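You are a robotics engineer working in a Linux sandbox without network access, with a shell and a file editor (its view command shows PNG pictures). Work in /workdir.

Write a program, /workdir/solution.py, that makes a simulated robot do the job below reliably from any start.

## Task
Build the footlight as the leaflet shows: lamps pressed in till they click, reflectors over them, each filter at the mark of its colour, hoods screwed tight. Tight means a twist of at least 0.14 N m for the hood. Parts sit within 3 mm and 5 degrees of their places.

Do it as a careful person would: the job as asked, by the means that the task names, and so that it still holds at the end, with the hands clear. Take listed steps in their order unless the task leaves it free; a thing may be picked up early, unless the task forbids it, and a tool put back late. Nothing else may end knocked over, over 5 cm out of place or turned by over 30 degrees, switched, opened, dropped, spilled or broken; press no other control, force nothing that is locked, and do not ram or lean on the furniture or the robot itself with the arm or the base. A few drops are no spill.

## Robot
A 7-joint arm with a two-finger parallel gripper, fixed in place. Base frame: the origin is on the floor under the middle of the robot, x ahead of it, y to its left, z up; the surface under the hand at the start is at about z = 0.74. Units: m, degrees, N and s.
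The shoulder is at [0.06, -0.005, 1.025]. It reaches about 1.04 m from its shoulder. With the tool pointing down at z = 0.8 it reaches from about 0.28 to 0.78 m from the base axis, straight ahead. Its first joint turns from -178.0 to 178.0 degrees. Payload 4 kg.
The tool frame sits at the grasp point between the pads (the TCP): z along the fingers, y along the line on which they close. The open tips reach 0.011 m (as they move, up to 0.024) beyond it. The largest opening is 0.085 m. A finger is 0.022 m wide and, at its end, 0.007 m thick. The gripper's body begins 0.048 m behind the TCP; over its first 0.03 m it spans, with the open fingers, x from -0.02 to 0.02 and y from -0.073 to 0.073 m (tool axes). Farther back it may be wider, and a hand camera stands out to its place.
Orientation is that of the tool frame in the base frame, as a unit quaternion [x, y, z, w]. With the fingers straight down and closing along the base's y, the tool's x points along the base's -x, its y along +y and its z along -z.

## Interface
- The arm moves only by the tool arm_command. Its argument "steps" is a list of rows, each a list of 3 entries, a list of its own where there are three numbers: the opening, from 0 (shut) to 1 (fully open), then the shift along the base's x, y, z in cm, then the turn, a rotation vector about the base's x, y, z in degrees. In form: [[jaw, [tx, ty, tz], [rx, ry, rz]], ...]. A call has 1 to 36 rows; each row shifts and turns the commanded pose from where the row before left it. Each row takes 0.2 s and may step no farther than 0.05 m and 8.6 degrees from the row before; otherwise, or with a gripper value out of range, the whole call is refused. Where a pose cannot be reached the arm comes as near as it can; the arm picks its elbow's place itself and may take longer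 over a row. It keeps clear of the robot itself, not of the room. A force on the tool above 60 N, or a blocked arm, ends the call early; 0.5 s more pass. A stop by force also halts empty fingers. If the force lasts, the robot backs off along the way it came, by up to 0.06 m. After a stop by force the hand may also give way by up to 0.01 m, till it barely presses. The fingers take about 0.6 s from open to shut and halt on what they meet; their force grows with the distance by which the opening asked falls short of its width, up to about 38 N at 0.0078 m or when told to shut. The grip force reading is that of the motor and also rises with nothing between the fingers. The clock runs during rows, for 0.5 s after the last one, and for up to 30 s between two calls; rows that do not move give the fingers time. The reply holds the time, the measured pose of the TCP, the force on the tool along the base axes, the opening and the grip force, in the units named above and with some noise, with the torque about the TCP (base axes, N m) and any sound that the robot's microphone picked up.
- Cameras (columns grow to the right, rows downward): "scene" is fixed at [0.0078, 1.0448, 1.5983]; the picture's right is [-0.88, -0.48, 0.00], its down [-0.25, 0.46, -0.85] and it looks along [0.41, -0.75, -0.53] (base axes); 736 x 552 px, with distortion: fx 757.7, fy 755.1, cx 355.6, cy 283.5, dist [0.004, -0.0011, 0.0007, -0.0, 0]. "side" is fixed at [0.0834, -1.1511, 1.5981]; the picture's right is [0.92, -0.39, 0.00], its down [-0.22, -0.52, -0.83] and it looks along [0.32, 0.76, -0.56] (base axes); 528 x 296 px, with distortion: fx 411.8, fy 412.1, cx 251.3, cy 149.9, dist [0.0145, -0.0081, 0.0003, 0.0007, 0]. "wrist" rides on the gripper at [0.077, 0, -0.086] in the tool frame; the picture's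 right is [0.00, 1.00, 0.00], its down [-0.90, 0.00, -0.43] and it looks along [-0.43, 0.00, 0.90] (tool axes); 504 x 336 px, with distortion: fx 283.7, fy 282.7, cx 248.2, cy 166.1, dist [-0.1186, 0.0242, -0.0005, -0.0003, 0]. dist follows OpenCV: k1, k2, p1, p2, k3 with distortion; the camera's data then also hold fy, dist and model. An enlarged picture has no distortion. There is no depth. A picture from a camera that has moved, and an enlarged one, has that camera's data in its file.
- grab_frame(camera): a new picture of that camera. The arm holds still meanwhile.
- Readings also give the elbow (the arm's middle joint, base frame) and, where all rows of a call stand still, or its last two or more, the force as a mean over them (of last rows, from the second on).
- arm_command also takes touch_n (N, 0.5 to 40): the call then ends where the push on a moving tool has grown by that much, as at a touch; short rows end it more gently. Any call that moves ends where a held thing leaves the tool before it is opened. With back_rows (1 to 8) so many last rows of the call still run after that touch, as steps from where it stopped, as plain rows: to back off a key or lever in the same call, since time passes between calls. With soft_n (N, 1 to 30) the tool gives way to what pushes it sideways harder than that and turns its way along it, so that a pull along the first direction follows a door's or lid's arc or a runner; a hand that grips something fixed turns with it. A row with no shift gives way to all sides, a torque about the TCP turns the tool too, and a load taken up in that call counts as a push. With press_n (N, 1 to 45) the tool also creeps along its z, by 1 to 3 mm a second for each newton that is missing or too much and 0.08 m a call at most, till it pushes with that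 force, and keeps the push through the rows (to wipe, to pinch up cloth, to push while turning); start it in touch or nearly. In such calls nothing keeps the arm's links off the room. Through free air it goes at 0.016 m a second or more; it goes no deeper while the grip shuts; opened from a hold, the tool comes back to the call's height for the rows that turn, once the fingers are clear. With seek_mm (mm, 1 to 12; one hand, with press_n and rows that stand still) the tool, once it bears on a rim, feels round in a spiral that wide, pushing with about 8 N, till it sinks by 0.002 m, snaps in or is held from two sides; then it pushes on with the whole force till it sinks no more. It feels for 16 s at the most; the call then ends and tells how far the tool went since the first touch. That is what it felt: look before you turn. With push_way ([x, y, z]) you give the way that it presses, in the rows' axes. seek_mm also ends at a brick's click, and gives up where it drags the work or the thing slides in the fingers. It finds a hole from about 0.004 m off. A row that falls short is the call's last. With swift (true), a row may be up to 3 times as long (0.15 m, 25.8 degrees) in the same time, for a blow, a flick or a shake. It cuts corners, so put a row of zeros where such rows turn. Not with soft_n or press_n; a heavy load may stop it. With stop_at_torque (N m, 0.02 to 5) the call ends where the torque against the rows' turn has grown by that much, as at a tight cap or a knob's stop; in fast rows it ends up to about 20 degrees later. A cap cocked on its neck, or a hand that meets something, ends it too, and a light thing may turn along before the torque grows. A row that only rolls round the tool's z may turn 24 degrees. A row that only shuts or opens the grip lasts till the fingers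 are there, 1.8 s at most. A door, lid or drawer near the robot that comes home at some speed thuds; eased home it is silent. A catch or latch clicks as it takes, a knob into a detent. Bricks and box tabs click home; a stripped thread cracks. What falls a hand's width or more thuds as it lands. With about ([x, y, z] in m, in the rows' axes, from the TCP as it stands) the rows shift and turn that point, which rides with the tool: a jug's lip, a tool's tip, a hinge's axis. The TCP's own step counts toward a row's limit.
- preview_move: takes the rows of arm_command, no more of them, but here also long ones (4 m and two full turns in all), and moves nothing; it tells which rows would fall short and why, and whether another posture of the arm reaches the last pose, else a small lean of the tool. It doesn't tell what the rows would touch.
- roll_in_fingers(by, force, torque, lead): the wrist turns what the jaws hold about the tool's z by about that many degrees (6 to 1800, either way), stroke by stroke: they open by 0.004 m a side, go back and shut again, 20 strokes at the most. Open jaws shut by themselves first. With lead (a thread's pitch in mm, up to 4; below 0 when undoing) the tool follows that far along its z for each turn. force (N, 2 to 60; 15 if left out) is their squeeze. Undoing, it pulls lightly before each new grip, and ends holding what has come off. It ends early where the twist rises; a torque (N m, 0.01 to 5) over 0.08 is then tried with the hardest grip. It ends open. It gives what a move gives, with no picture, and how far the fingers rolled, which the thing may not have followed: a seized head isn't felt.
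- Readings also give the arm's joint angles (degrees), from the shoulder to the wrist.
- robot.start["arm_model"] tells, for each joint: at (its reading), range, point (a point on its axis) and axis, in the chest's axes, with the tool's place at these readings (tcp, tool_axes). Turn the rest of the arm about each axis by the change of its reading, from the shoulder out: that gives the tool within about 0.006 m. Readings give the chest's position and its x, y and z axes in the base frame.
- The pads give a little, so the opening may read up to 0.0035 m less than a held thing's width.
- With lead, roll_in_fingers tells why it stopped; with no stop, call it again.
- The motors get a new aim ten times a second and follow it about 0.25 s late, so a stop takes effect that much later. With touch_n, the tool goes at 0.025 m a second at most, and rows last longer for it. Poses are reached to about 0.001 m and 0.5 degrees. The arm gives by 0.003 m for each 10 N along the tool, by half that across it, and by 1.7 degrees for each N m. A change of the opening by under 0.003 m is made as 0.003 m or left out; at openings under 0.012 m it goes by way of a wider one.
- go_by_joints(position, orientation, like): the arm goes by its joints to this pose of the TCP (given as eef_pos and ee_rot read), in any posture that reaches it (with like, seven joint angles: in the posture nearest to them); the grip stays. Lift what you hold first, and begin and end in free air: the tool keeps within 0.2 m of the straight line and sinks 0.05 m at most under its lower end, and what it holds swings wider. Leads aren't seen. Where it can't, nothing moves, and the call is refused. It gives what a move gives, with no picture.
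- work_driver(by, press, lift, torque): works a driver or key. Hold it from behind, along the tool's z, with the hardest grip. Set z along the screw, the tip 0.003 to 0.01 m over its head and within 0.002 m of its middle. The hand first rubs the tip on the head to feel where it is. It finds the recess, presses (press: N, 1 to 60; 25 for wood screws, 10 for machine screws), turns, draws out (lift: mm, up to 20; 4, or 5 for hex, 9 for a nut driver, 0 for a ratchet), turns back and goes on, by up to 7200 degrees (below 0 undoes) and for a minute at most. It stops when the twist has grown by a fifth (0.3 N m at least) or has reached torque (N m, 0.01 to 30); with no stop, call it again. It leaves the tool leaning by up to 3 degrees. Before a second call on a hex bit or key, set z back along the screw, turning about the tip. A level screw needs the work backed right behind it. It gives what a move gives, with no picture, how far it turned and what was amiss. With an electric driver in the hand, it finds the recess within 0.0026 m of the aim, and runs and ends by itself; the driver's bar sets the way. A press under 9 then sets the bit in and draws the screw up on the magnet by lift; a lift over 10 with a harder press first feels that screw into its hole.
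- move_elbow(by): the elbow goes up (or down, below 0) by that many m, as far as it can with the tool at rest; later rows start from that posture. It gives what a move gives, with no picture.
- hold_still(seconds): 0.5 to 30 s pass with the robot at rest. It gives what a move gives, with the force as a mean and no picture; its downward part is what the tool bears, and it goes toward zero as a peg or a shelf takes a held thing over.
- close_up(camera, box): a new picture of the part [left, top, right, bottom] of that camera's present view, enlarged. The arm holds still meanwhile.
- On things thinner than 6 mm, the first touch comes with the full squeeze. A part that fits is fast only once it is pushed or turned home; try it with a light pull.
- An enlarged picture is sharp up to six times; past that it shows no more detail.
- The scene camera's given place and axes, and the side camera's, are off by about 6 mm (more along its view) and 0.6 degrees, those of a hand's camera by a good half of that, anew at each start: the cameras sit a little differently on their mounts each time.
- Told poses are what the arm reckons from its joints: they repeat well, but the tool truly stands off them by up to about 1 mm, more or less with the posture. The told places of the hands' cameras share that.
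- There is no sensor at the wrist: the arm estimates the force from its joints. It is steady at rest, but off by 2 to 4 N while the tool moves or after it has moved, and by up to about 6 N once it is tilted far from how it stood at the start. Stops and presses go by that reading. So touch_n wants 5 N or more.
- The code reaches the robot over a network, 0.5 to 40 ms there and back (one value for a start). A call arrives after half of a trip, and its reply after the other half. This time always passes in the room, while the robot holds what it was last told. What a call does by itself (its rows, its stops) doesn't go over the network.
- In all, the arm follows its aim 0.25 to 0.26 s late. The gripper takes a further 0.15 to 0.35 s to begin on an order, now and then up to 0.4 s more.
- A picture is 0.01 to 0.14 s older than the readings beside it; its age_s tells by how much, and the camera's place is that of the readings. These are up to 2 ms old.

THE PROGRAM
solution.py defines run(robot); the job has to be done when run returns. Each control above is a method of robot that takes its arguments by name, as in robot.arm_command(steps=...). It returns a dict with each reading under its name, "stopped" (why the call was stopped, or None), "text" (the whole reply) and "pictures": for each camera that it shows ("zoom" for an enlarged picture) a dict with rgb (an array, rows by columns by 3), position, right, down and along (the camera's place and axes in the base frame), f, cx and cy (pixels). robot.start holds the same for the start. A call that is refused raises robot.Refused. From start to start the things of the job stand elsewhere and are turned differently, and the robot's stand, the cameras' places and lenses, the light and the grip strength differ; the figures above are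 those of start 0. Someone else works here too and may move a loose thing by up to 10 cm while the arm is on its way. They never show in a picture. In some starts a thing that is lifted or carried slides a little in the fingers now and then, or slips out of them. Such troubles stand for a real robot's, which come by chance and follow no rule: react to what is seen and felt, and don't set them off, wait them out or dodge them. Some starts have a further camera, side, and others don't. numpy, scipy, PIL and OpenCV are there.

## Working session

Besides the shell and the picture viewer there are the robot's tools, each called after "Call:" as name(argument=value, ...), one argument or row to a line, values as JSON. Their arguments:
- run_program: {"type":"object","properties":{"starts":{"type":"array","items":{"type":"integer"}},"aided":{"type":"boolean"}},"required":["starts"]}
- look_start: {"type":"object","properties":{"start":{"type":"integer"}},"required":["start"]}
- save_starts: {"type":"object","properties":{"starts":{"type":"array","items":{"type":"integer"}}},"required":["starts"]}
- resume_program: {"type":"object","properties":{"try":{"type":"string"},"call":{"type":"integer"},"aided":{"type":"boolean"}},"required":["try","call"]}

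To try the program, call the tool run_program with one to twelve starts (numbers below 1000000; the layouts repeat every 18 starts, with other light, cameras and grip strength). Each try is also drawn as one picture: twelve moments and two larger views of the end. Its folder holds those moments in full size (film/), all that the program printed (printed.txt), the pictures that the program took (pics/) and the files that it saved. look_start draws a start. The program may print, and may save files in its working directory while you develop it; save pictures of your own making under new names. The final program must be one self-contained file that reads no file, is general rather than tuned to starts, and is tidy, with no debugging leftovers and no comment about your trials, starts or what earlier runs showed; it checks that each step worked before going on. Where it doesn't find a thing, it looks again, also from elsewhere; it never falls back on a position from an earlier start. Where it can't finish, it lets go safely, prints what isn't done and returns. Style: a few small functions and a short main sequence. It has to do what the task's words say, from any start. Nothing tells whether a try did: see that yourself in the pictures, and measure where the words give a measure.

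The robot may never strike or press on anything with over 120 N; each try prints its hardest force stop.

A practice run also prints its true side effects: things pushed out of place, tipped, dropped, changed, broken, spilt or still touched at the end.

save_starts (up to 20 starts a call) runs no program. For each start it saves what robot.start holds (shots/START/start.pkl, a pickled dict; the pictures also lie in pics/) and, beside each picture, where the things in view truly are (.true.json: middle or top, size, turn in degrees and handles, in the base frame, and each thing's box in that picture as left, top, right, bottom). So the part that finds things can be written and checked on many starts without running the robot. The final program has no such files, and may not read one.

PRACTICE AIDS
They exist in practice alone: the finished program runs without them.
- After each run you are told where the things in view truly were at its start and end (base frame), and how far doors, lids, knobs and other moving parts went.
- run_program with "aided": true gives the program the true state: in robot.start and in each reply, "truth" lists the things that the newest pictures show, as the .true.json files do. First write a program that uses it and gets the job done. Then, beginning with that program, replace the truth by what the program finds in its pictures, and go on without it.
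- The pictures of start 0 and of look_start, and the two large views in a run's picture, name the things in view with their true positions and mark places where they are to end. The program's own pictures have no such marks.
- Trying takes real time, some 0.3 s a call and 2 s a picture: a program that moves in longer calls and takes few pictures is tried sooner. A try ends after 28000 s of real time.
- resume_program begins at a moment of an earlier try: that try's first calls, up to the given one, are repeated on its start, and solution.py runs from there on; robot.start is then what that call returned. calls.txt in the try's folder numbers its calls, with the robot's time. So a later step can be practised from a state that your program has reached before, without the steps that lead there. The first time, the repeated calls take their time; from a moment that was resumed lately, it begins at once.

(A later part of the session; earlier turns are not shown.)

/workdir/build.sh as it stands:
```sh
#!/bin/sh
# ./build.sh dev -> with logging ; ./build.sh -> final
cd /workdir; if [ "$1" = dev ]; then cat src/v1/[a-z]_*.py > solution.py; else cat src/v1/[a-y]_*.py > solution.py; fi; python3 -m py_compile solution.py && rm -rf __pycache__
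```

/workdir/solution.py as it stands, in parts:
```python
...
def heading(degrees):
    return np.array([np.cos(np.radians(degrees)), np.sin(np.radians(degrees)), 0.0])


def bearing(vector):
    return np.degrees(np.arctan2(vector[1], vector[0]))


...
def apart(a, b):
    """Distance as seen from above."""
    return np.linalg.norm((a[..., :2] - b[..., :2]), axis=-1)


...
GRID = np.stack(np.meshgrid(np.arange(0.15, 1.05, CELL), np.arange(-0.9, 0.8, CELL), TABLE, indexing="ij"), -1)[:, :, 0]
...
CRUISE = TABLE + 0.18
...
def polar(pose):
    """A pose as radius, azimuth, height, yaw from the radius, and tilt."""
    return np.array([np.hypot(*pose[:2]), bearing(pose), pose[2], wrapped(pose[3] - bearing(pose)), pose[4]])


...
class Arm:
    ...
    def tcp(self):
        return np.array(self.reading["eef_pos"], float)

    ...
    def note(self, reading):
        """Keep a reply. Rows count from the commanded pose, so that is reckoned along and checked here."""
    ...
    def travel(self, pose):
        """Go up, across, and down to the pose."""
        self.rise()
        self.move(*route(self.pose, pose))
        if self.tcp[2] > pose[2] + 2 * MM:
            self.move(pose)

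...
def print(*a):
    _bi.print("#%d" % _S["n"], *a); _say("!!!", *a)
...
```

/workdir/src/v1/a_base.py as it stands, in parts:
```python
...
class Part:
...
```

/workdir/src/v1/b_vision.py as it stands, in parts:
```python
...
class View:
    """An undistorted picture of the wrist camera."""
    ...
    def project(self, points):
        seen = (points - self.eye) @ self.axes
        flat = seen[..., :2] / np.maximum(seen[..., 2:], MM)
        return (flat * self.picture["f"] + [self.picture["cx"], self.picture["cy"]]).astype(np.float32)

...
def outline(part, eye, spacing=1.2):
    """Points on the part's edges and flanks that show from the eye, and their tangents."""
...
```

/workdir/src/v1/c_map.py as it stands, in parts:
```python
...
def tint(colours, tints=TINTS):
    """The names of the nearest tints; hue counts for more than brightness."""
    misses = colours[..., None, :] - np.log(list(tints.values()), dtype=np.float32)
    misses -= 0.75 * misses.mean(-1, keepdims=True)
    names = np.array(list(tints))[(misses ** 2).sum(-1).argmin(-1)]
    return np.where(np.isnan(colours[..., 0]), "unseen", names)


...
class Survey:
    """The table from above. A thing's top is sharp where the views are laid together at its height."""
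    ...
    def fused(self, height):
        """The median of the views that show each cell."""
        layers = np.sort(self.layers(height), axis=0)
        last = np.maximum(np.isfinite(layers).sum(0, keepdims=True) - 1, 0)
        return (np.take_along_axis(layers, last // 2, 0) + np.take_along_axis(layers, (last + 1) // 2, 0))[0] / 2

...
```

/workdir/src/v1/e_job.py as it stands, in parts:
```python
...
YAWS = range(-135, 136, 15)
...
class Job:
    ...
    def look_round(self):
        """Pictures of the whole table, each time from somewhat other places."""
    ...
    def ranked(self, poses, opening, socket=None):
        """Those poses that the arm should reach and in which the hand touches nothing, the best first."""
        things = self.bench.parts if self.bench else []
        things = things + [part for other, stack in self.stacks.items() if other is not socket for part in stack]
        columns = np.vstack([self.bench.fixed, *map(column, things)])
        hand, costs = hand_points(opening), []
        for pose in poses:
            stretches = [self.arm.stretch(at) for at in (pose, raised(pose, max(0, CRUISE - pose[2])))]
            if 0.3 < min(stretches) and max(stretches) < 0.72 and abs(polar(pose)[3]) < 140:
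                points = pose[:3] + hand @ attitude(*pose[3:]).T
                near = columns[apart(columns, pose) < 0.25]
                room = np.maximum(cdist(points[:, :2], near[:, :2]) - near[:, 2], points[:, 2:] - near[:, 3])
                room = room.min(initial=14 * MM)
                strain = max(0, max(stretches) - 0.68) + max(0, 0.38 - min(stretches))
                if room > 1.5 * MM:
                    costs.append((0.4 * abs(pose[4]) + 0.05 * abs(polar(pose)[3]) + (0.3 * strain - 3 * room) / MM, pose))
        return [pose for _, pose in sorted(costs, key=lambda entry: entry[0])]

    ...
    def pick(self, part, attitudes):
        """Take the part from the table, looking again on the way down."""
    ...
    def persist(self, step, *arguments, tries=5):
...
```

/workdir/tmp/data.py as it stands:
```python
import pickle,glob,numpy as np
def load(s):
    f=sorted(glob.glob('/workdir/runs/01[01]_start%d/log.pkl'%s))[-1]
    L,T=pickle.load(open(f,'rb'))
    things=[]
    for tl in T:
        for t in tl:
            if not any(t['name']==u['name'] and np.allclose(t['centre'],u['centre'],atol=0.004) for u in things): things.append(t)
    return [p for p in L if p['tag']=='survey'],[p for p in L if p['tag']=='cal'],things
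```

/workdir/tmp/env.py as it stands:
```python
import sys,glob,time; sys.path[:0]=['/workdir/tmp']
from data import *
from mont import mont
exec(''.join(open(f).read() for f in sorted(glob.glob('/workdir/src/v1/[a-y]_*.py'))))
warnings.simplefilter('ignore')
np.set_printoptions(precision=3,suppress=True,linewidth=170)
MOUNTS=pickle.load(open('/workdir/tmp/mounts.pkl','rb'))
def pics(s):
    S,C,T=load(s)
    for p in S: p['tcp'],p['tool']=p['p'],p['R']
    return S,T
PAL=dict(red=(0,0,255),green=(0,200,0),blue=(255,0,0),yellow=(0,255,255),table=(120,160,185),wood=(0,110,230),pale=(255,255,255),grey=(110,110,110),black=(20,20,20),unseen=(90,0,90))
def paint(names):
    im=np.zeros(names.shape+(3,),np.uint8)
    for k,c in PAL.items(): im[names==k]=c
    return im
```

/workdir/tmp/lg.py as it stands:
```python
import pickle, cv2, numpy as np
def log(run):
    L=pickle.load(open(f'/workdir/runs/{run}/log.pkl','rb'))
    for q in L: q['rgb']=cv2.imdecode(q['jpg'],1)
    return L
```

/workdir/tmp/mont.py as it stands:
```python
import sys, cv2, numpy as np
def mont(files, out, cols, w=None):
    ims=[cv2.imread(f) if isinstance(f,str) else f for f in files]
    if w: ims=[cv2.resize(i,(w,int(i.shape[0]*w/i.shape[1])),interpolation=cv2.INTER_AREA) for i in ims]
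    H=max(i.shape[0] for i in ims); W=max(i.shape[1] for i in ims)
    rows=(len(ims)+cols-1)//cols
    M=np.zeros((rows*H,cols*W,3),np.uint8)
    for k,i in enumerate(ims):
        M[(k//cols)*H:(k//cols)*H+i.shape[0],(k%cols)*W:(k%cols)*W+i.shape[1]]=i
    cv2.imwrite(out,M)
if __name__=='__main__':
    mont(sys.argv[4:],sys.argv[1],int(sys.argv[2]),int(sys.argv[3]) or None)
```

```bash
cd /workdir; for r in 38 41 44 45; do echo "## $r"; grep "check_held lamp\|seek_mm\|seated lamp" runs/017_start$r/trace.txt | grep -B1 seek_mm | sed -e 's/  */ /g' -e 's/ q \[.*since the first touch/ went/' | cut -c1-170; done
cat > tmp/ov.py <<'E'
from env import *
from lg import log
def draw(q,parts=None,dots=True):
    v=View(q,q.get('mount',np.zeros(6))); im=np.ascontiguousarray(q['rgb'][...,::-1]).copy()
    if parts is None: parts=[Part(*q['guess'])]+[Part(*f[:3]) for f in q['fits'][-1:]] if 'guess' in q else []
    for p,c in zip(parts,[(255,0,255),(0,255,0),(0,0,255)]):
        for x,y in v.project(outline(p,v.eye,1.5)[0]): cv2.circle(im,(int(x),int(y)),1,c,-1)
    return im
if __name__=='__main__':
    ims=[]
    for a in sys.argv[3:]:
        r,ids=a.split(':'); L=log(r if '_' in r else glob.glob(f'/workdir/runs/*_start{r}')[0].split('/')[-1])
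        for i in ids.split(','):
            if i[0].isdigit(): ims.append(draw(L[int(i)]))
            else: ims+=[draw(q) for q in L if q['where'].endswith(i.split('=')[0]) and q['fits'] and q['fits'][0][0]==i.split('=')[1]]
    mont(ims,'/workdir/tmp/o.png',int(sys.argv[1]),int(sys.argv[2]))
E
python3 tmp/ov.py 3 480 017_start42:24 017_start38:check_held=lamp 017_start41:24
```

```text
## 38
 fit[46] put_on/check_held lamp 0.50 [377.6 -50.1 815.7] d [-3. 0.2 -4.8] dtool [-3. 0.2 4.8] turn 5.5
 #206 arm_ 6 {'press_n': 9, 'seek_mm': 5} t260 [431.4 -56.5 827.1] F [-1.9 -1.2 1.1] gap 16.1 went': [-0.003, 0.0008, -0.0062], 'stopped in row 6': 'it sank and bears aga
## 41
 fit[48] put_on/check_held lamp 0.55 [ 294.1 -179.5 821.5] d [-0.8 0.5 0.8] dtool [-1.2 0. 0.1] turn 0.2
 #218 arm_ 6 {'press_n': 9, 'seek_mm': 5} t281 [ 309.1 -188.8 817.8] F [-0.7 0.1 -0.1] gap 16.1 went': [-0.0007, 0.0002, 0.0003], 'stopped in row 6': 'it sank and bears a
## 44
 fit[44] put_on/check_held lamp 0.57 [ 421.5 -303. 816.9] d [-2.6 1.7 -4.2] dtool [-3.1 0.1 4.2] turn 5.7
 #196 arm_ 6 {'press_n': 9, 'seek_mm': 5} t270 [ 465.2 -334.4 826.5] F [0.2 0.8 2.7] gap 16.0 went': [-0.0026, 0.0017, -0.0066], 'stopped in row 6': 'it sank and bears ag
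## 45
 fit[27] put_on/check_held lamp 0.52 [ 540.8 -341.7 819.4] d [ 0. 0. -1.1] dtool [0.8 0. 0.7] turn 3.4
 #90 arm_ 6 {'press_n': 9, 'seek_mm': 5} t139 [ 550.3 -327.4 819.1] F [ 9.6 13.5 8.7] gap 15.6 went': [0.0005, -0.0016, -0.0006]}
--
 fit[36] put_on/check_held lamp 0.52 [ 542.7 -253.4 819.8] d [ 0.9 4.5 -1.5] dtool [-2.2 -0.1 4.4] turn 3.7
 #147 arm_ 6 {'press_n': 9, 'seek_mm': 5} t220 [ 539.5 -274.5 816.4] F [-0.5 0. 0. ] gap 16.1 went': [0.0019, 0.0056, -0.0072], 'stopped in row 6': 'it sank and bears aga
--
 fit[45] put_on/check_held lamp 0.58 [ 544.9 -174.7 821.2] d [ 0.2 -3.1 0.2] dtool [ 2.1 0.5 -2.3] turn 5.2
 #203 arm_ 6 {'press_n': 9, 'seek_mm': 5} t295 [ 547.5 -189.9 815. ] F [ 0.3 1.4 -1.1] gap 15.6 went': [-0.0011, -0.0026, -0.0073], 'stopped in row 6': 'it sank and bears
```

View /workdir/tmp/o.png

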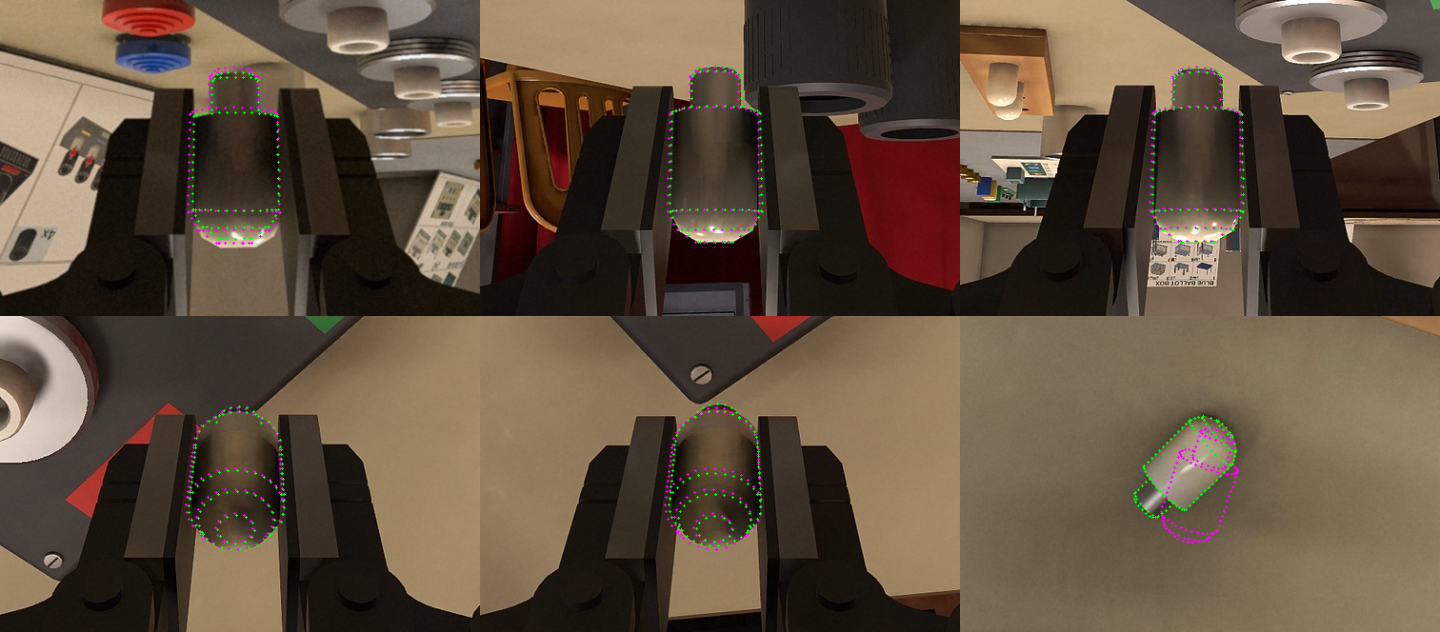

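```bash
cd /workdir
cat > tmp/s3.py <<'E'
from env import *
from lg import log
ims=[]
for r,h in (('017_start38',.022),('017_start45',.028)):
    L=[q for q in log(r) if q['where'].endswith('look_round')][-12:]
    V=Survey(L,L[0]['mount']); F=V.fused(h)
    ims.append(np.ascontiguousarray(np.clip(np.nan_to_num(np.exp(F+V.white)-20)*1.2,0,255).astype(np.uint8)[::-1,::-1,::-1]))
    ims.append(np.ascontiguousarray(paint(tint(F))[::-1,::-1]))
mont(ims,'tmp/o.png',2,800)
E
python3 tmp/s3.py
```

```text
(no output)
```

View /workdir/tmp/o.png

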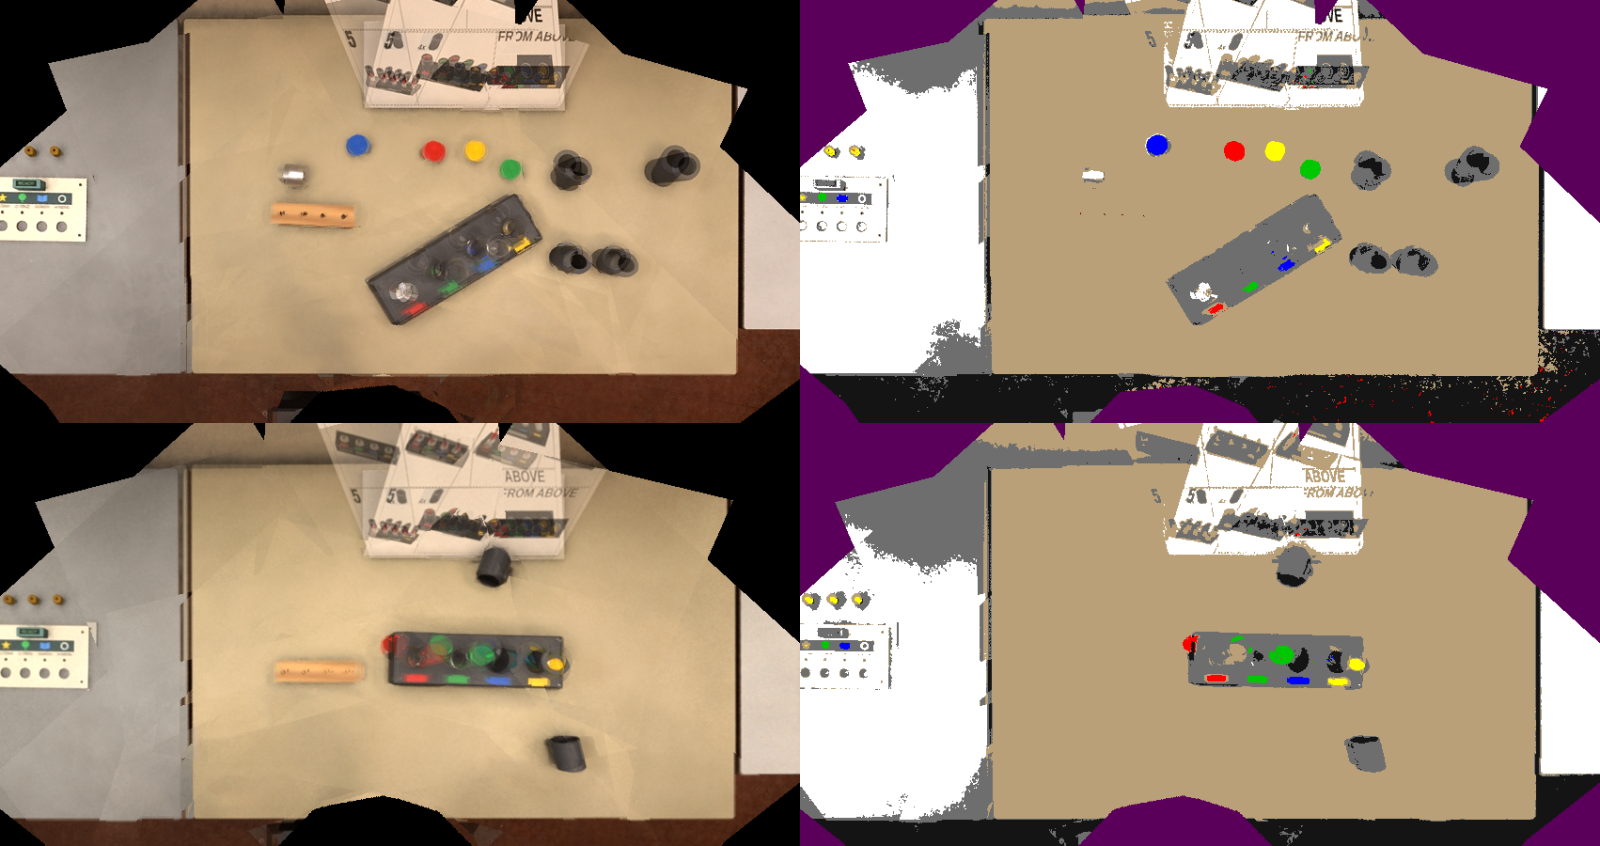

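```bash
cd /workdir; sed -i 's/if 0.3 < min(stretches)/if 0.24 < min(stretches)/' src/v1/e_job.py; cat > src/scatter.py <<'E'
def _run(robot):
    warnings.simplefilter("ignore", RuntimeWarning)
    job = Job(robot); arm = job.arm; job.persist(job.find_housing); rng = np.random.default_rng(int(abs(arm.tcp[0]) * 1e6))
    used = []
    for kind, n in (("filter", 3), ("reflector", 3), ("hood", 3)):
        for k, part in enumerate([p for p in job.bench.parts if p.kind == kind][:n]):
            try:
                job.bench.parts.remove(part)
                job.pick(part, [(bearing(part.foot) + yaw, tilt) for yaw in YAWS for tilt in (0, 15, 30, 45)])
                spots = GRID[::10, ::10][job.bench.bare[::10, ::10] > 0.05]
                spots = spots[(abs(np.hypot(spots[:, 0], spots[:, 1]) - 0.56) < 0.2) & (spots[:, 0] > .33) & (abs(spots[:, 1] + .1) < .5)]
                spot = max(spots[rng.integers(len(spots), size=6)], key=lambda s: min([apart(s, u) for u in used] + [1])); used.append(spot)
                p = arm.pose; p = np.array([*spot[:2], CRUISE, bearing(spot) + polar(p)[3], p[4] + rng.uniform(10, 50) * (-1) ** (p[4] > 10)])
                d = heading(rng.uniform(0, 360)); arm.travel(p - [*(0.07 * d), 0, 0])
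                rows = [[0 if i < 1 else 1, list(2.5 * d), [0, 0, 0]] for i in range(5)]
                arm.opening = .085; arm.note(arm.robot.arm_command(steps=rows)); job.held = None
                print("dropped", kind, (spot[:2] * 1000).astype(int))
            except Mishap as m: print("Mishap", m)
    job.look_round(); job.look_round()
E
./build.sh dev; cat src/scatter.py >> solution.py
```

```text
(no output)
```

Call:
run_program(
  starts=[46,47,48,49],
)

```text
start 46: the program ran to its end; ended at 292 s after 218 calls; force stops 0; side effects: fl reflector2 on the floor; picture: runs/018_start46/film.png
truly, at the start (base frame, m): footlight housing middle [0.438, -0.242, 0.768], turned 176.0 degrees; reflector middle [0.676, 0.142, 0.76], turned 36.0 degrees; red filter middle [0.596, -0.096, 0.75], turned -106.0 degrees; reflector middle [0.65, 0.049, 0.76], turned -63.0 degrees; green filter middle [0.707, -0.333, 0.75], turned -106.0 degrees; reflector middle [0.689, 0.242, 0.76], turned -103.0 degrees; blue filter middle [0.64, -0.024, 0.75], turned -100.0 degrees; reflector middle [0.814, 0.071, 0.76], turned 58.0 degrees; yellow filter middle [0.693, -0.223, 0.75], turned -133.0 degrees; lamp middle [0.598, 0.145, 0.748], turned 105.0 degrees; hood middle [0.433, -0.431, 0.77], turned -19.0 degrees; lamp middle [0.423, 0.124, 0.763], turned -88.0 degrees; hood middle [0.595, -0.527, 0.77], turned 36.0 degrees; lamp middle [0.49, 0.102, 0.748], turned -69.0 degrees; hood middle [0.599, -0.43, 0.77], turned -69.0 degrees; lamp middle [0.554, -0.019, 0.748], turned -23.0 degrees
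truly, at the end (base frame, m): footlight housing middle [0.438, -0.242, 0.768], turned 176.0 degrees; reflector middle [0.7, -0.07, 0.76], turned -87.0 degrees; red filter middle [0.596, -0.096, 0.75], turned -106.0 degrees; reflector middle [0.963, 0.063, 0.762], turned -45.0 degrees; green filter middle [0.451, 0.277, 0.75], turned -58.0 degrees; blue filter middle [0.414, -0.607, 0.75], turned -136.0 degrees; reflector middle [0.819, 0.069, 0.76], turned 52.0 degrees; yellow filter middle [0.258, -0.023, 0.75], turned -123.0 degrees; lamp middle [0.598, 0.145, 0.748], turned 105.0 degrees; hood middle [0.604, -0.169, 0.77], turned 162.0 degrees; lamp middle [0.423, 0.124, 0.763], turned -88.0 degrees; hood middle [0.488, 0.042, 0.77], turned 112.0 degrees; lamp middle [0.49, 0.102, 0.748], turned -69.0 degrees; hood middle [0.599, -0.43, 0.77], turned -69.0 degrees; lamp middle [0.554, -0.019, 0.748], turned -23.0 degrees; hood middle [0.576, 0.236, 0.77], turned -58.0 degrees
#64 dropped filter [370 -79]
#75 dropped filter [ 350 -559]
#88 dropped filter [530 320]
#101 dropped reflector [ 710 -119]
#113 dropped reflector [730  80]
#127 dropped reflector [ 330 -359]
#139 dropped hood [490 220]
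#152 dropped hood [ 450 -119]
#164 dropped hood [530  40]
real 213 s, cpu 18 s

start 47: the program ran to its end; ended at 304 s after 211 calls; force stops 0; side effects: none; picture: runs/018_start47/film.png
truly, at the start (base frame, m): footlight housing middle [0.531, -0.29, 0.768], turned -90.0 degrees; reflector middle [0.63, 0.174, 0.76], turned 138.0 degrees; red filter middle [0.637, -0.231, 0.75], turned -85.0 degrees; reflector middle [0.611, -0.017, 0.76], turned -130.0 degrees; green filter middle [0.712, -0.456, 0.75], turned -34.0 degrees; reflector middle [0.76, 0.035, 0.76], turned 62.0 degrees; blue filter middle [0.645, -0.122, 0.75], turned -69.0 degrees; reflector middle [0.73, -0.079, 0.76], turned 99.0 degrees; yellow filter middle [0.67, -0.362, 0.75], turned -28.0 degrees; lamp middle [0.6, 0.096, 0.748], turned 167.0 degrees; hood middle [0.461, -0.539, 0.77], turned 7.0 degrees; lamp middle [0.37, -0.043, 0.748], turned -86.0 degrees; hood middle [0.402, -0.649, 0.77], turned 98.0 degrees; lamp middle [0.584, -0.075, 0.748], turned 59.0 degrees; hood middle [0.577, -0.562, 0.77], turned 170.0 degrees; lamp middle [0.37, -0.186, 0.748], turned 163.0 degrees
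truly, at the end (base frame, m): footlight housing middle [0.531, -0.29, 0.768], turned -90.0 degrees; reflector middle [0.622, 0.157, 0.76], turned 134.0 degrees; red filter middle [0.637, -0.231, 0.75], turned -85.0 degrees; reflector middle [0.543, -0.084, 0.762], turned -172.0 degrees; green filter middle [0.058, -0.189, 0.056], turned -136.0 degrees; reflector middle [0.973, 0.651, 0.761], turned 22.0 degrees; blue filter middle [0.545, 0.304, 0.75], turned 146.0 degrees; reflector middle [0.761, -0.038, 0.76], turned 100.0 degrees; yellow filter middle [0.677, -0.2, 0.75], turned -176.0 degrees; lamp middle [0.616, 0.115, 0.748], turned -69.0 degrees; hood middle [0.461, -0.539, 0.77], turned 7.0 degrees; lamp middle [0.37, -0.043, 0.748], turned -86.0 degrees; hood middle [0.227, -0.495, 0.768], turned 26.0 degrees; lamp middle [0.584, -0.075, 0.748], turned 59.0 degrees; hood middle [0.444, 0.016, 0.768], turned -94.0 degrees; lamp middle [0.37, -0.186, 0.748], turned 163.0 degrees
#63 dropped filter [ 710 -199]
#76 dropped filter [350 240]
#89 dropped filter [ 330 -399]
#102 dropped reflector [ 350 -119]
#115 dropped reflector [690 240]
#120 Mishap the reflector is not where it was
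#134 dropped hood [690   0]
#147 Mishap the arm fell short
#159 dropped hood [430  20]
real 234 s, cpu 18 s

start 48: the program ran to its end; ended at 288 s after 217 calls; force stops 0; side effects: fl hood0 is still touched; picture: runs/018_start48/film.png
truly, at the start (base frame, m): footlight housing middle [0.496, -0.223, 0.768], turned 150.0 degrees; reflector middle [0.782, 0.046, 0.76], turned -71.0 degrees; red filter middle [0.718, -0.14, 0.75], turned -85.0 degrees; reflector middle [0.62, -0.044, 0.76], turned -170.0 degrees; green filter middle [0.749, -0.298, 0.75], turned -74.0 degrees; reflector middle [0.827, 0.222, 0.76], turned -57.0 degrees; blue filter middle [0.701, 0.015, 0.75], turned -118.0 degrees; reflector middle [0.687, 0.092, 0.76], turned 58.0 degrees; yellow filter middle [0.738, -0.222, 0.75], turned 118.0 degrees; lamp middle [0.499, 0.265, 0.748], turned 122.0 degrees; hood middle [0.589, -0.487, 0.77], turned 24.0 degrees; lamp middle [0.63, 0.187, 0.748], turned -117.0 degrees; hood middle [0.448, -0.583, 0.77], turned 139.0 degrees; lamp middle [0.426, 0.1, 0.748], turned -82.0 degrees; hood middle [0.762, -0.407, 0.77], turned -116.0 degrees; lamp middle [0.436, 0.019, 0.748], turned 60.0 degrees
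truly, at the end (base frame, m): 
#60 dropped filter [450 -59]
#74 dropped filter [ 330 -579]
#87 Mishap the arm fell short
#99 dropped reflector [370 340]
#110 Mishap stopped in row 4: the held thing left the tool; the commanded pose is now the measured one
#124 dropped reflector [ 430 -399]
#136 dropped hood [470 200]
#148 dropped hood [ 590 -119]
#162 Mishap the arm fell short
real 230 s, cpu 19 s

start 49: the program ran to its end; ended at 284 s after 221 calls; force stops 0; side effects: none; picture: runs/018_start49/film.png
truly, at the start (base frame, m): footlight housing middle [0.506, 0.129, 0.768], turned -105.0 degrees; reflector middle [0.705, 0.588, 0.76], turned -61.0 degrees; red filter middle [0.649, 0.202, 0.75], turned 172.0 degrees; reflector middle [0.665, 0.324, 0.76], turned -92.0 degrees; green filter middle [0.648, -0.042, 0.75], turned 165.0 degrees; reflector middle [0.746, 0.496, 0.76], turned -97.0 degrees; blue filter middle [0.715, 0.198, 0.75], turned -12.0 degrees; reflector middle [0.776, 0.427, 0.76], turned 82.0 degrees; yellow filter middle [0.686, 0.122, 0.75], turned -118.0 degrees; lamp middle [0.373, 0.355, 0.748], turned 12.0 degrees; hood middle [0.443, -0.165, 0.77], turned -116.0 degrees; lamp middle [0.615, 0.468, 0.748], turned -128.0 degrees; hood middle [0.554, -0.323, 0.77], turned -1.0 degrees; lamp middle [0.332, 0.305, 0.748], turned -124.0 degrees; hood middle [0.536, -0.13, 0.77], turned -119.0 degrees; lamp middle [0.523, 0.359, 0.763], turned -90.0 degrees
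truly, at the end (base frame, m): 
#63 dropped filter [370 -99]
#75 dropped filter [390 260]
#87 dropped filter [ 670 -339]
#101 Mishap the arm fell short
#115 dropped reflector [ 370 -319]
#127 dropped reflector [610 380]
#139 dropped hood [ 490 -239]
#153 dropped hood [ 570 -219]
#165 dropped hood [ 490 -399]
real 205 s, cpu 19 s
```

```bash
cd /workdir
cat > tmp/s3.py <<'E'
from env import *
from lg import log
ims=[]
for r in (46,47,48,49):
    L=[q for q in log(f'018_start{r}') if q['where'].endswith('look_round')][-12:]
    V=Survey(L,L[0]['mount']); F=V.fused(.022)
    ims.append(np.ascontiguousarray(np.clip(np.nan_to_num(np.exp(F+V.white)-20)*1.2,0,255).astype(np.uint8)[::-1,::-1,::-1]))
print(L[0]['rgb'].shape,L[0]['f'])
mont(ims,'tmp/o.png',2,850)
E
python3 tmp/s3.py; for r in 47 48 49; do grep -B2 "fell short" runs/018_start$r/trace.txt | grep -v "^!!!\|^--" | tail -1 | cut -c1-330; done
```

```text
(332, 504, 3) 244.3
  #147 arm_ 2  t220 [ 344.6 -563.8  920.3] F [-0.4 -1.  -0.2] gap 56.0 q [-60, 71, 47, 7, 136, -117, -172]  {'out of reach, approached as far as the arm can': 'row 1 (row 1: joint 6, 7 at its end (1 is at the shoulder); short by 0.029 m and 2.0 degrees)'}
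  #162 arm_ 2  t236 [687.7 -17.  919.4] F [-0.2  1.5  0.6] gap 56.0 q [-2, 74, -28, 2, 27, 118, -3]  {'out of reach, approached as far as the arm can': 'row 1 (row 1: joint 6 at its end (1 is at the shoulder); short by 0.039 m and 0.0 degrees)'}
  #101 arm_ 2  t143 [643.8  21.9 919.9] F [-0.2  1.7 -1.7] gap 43.9 q [3, 68, 2, 16, 0, 118, 5]  {'out of reach, approached as far as the arm can': 'row 1 (row 1: joint 6 at its end (1 is at the shoulder); short by 0.02 m and 4.0 degrees)'}
```

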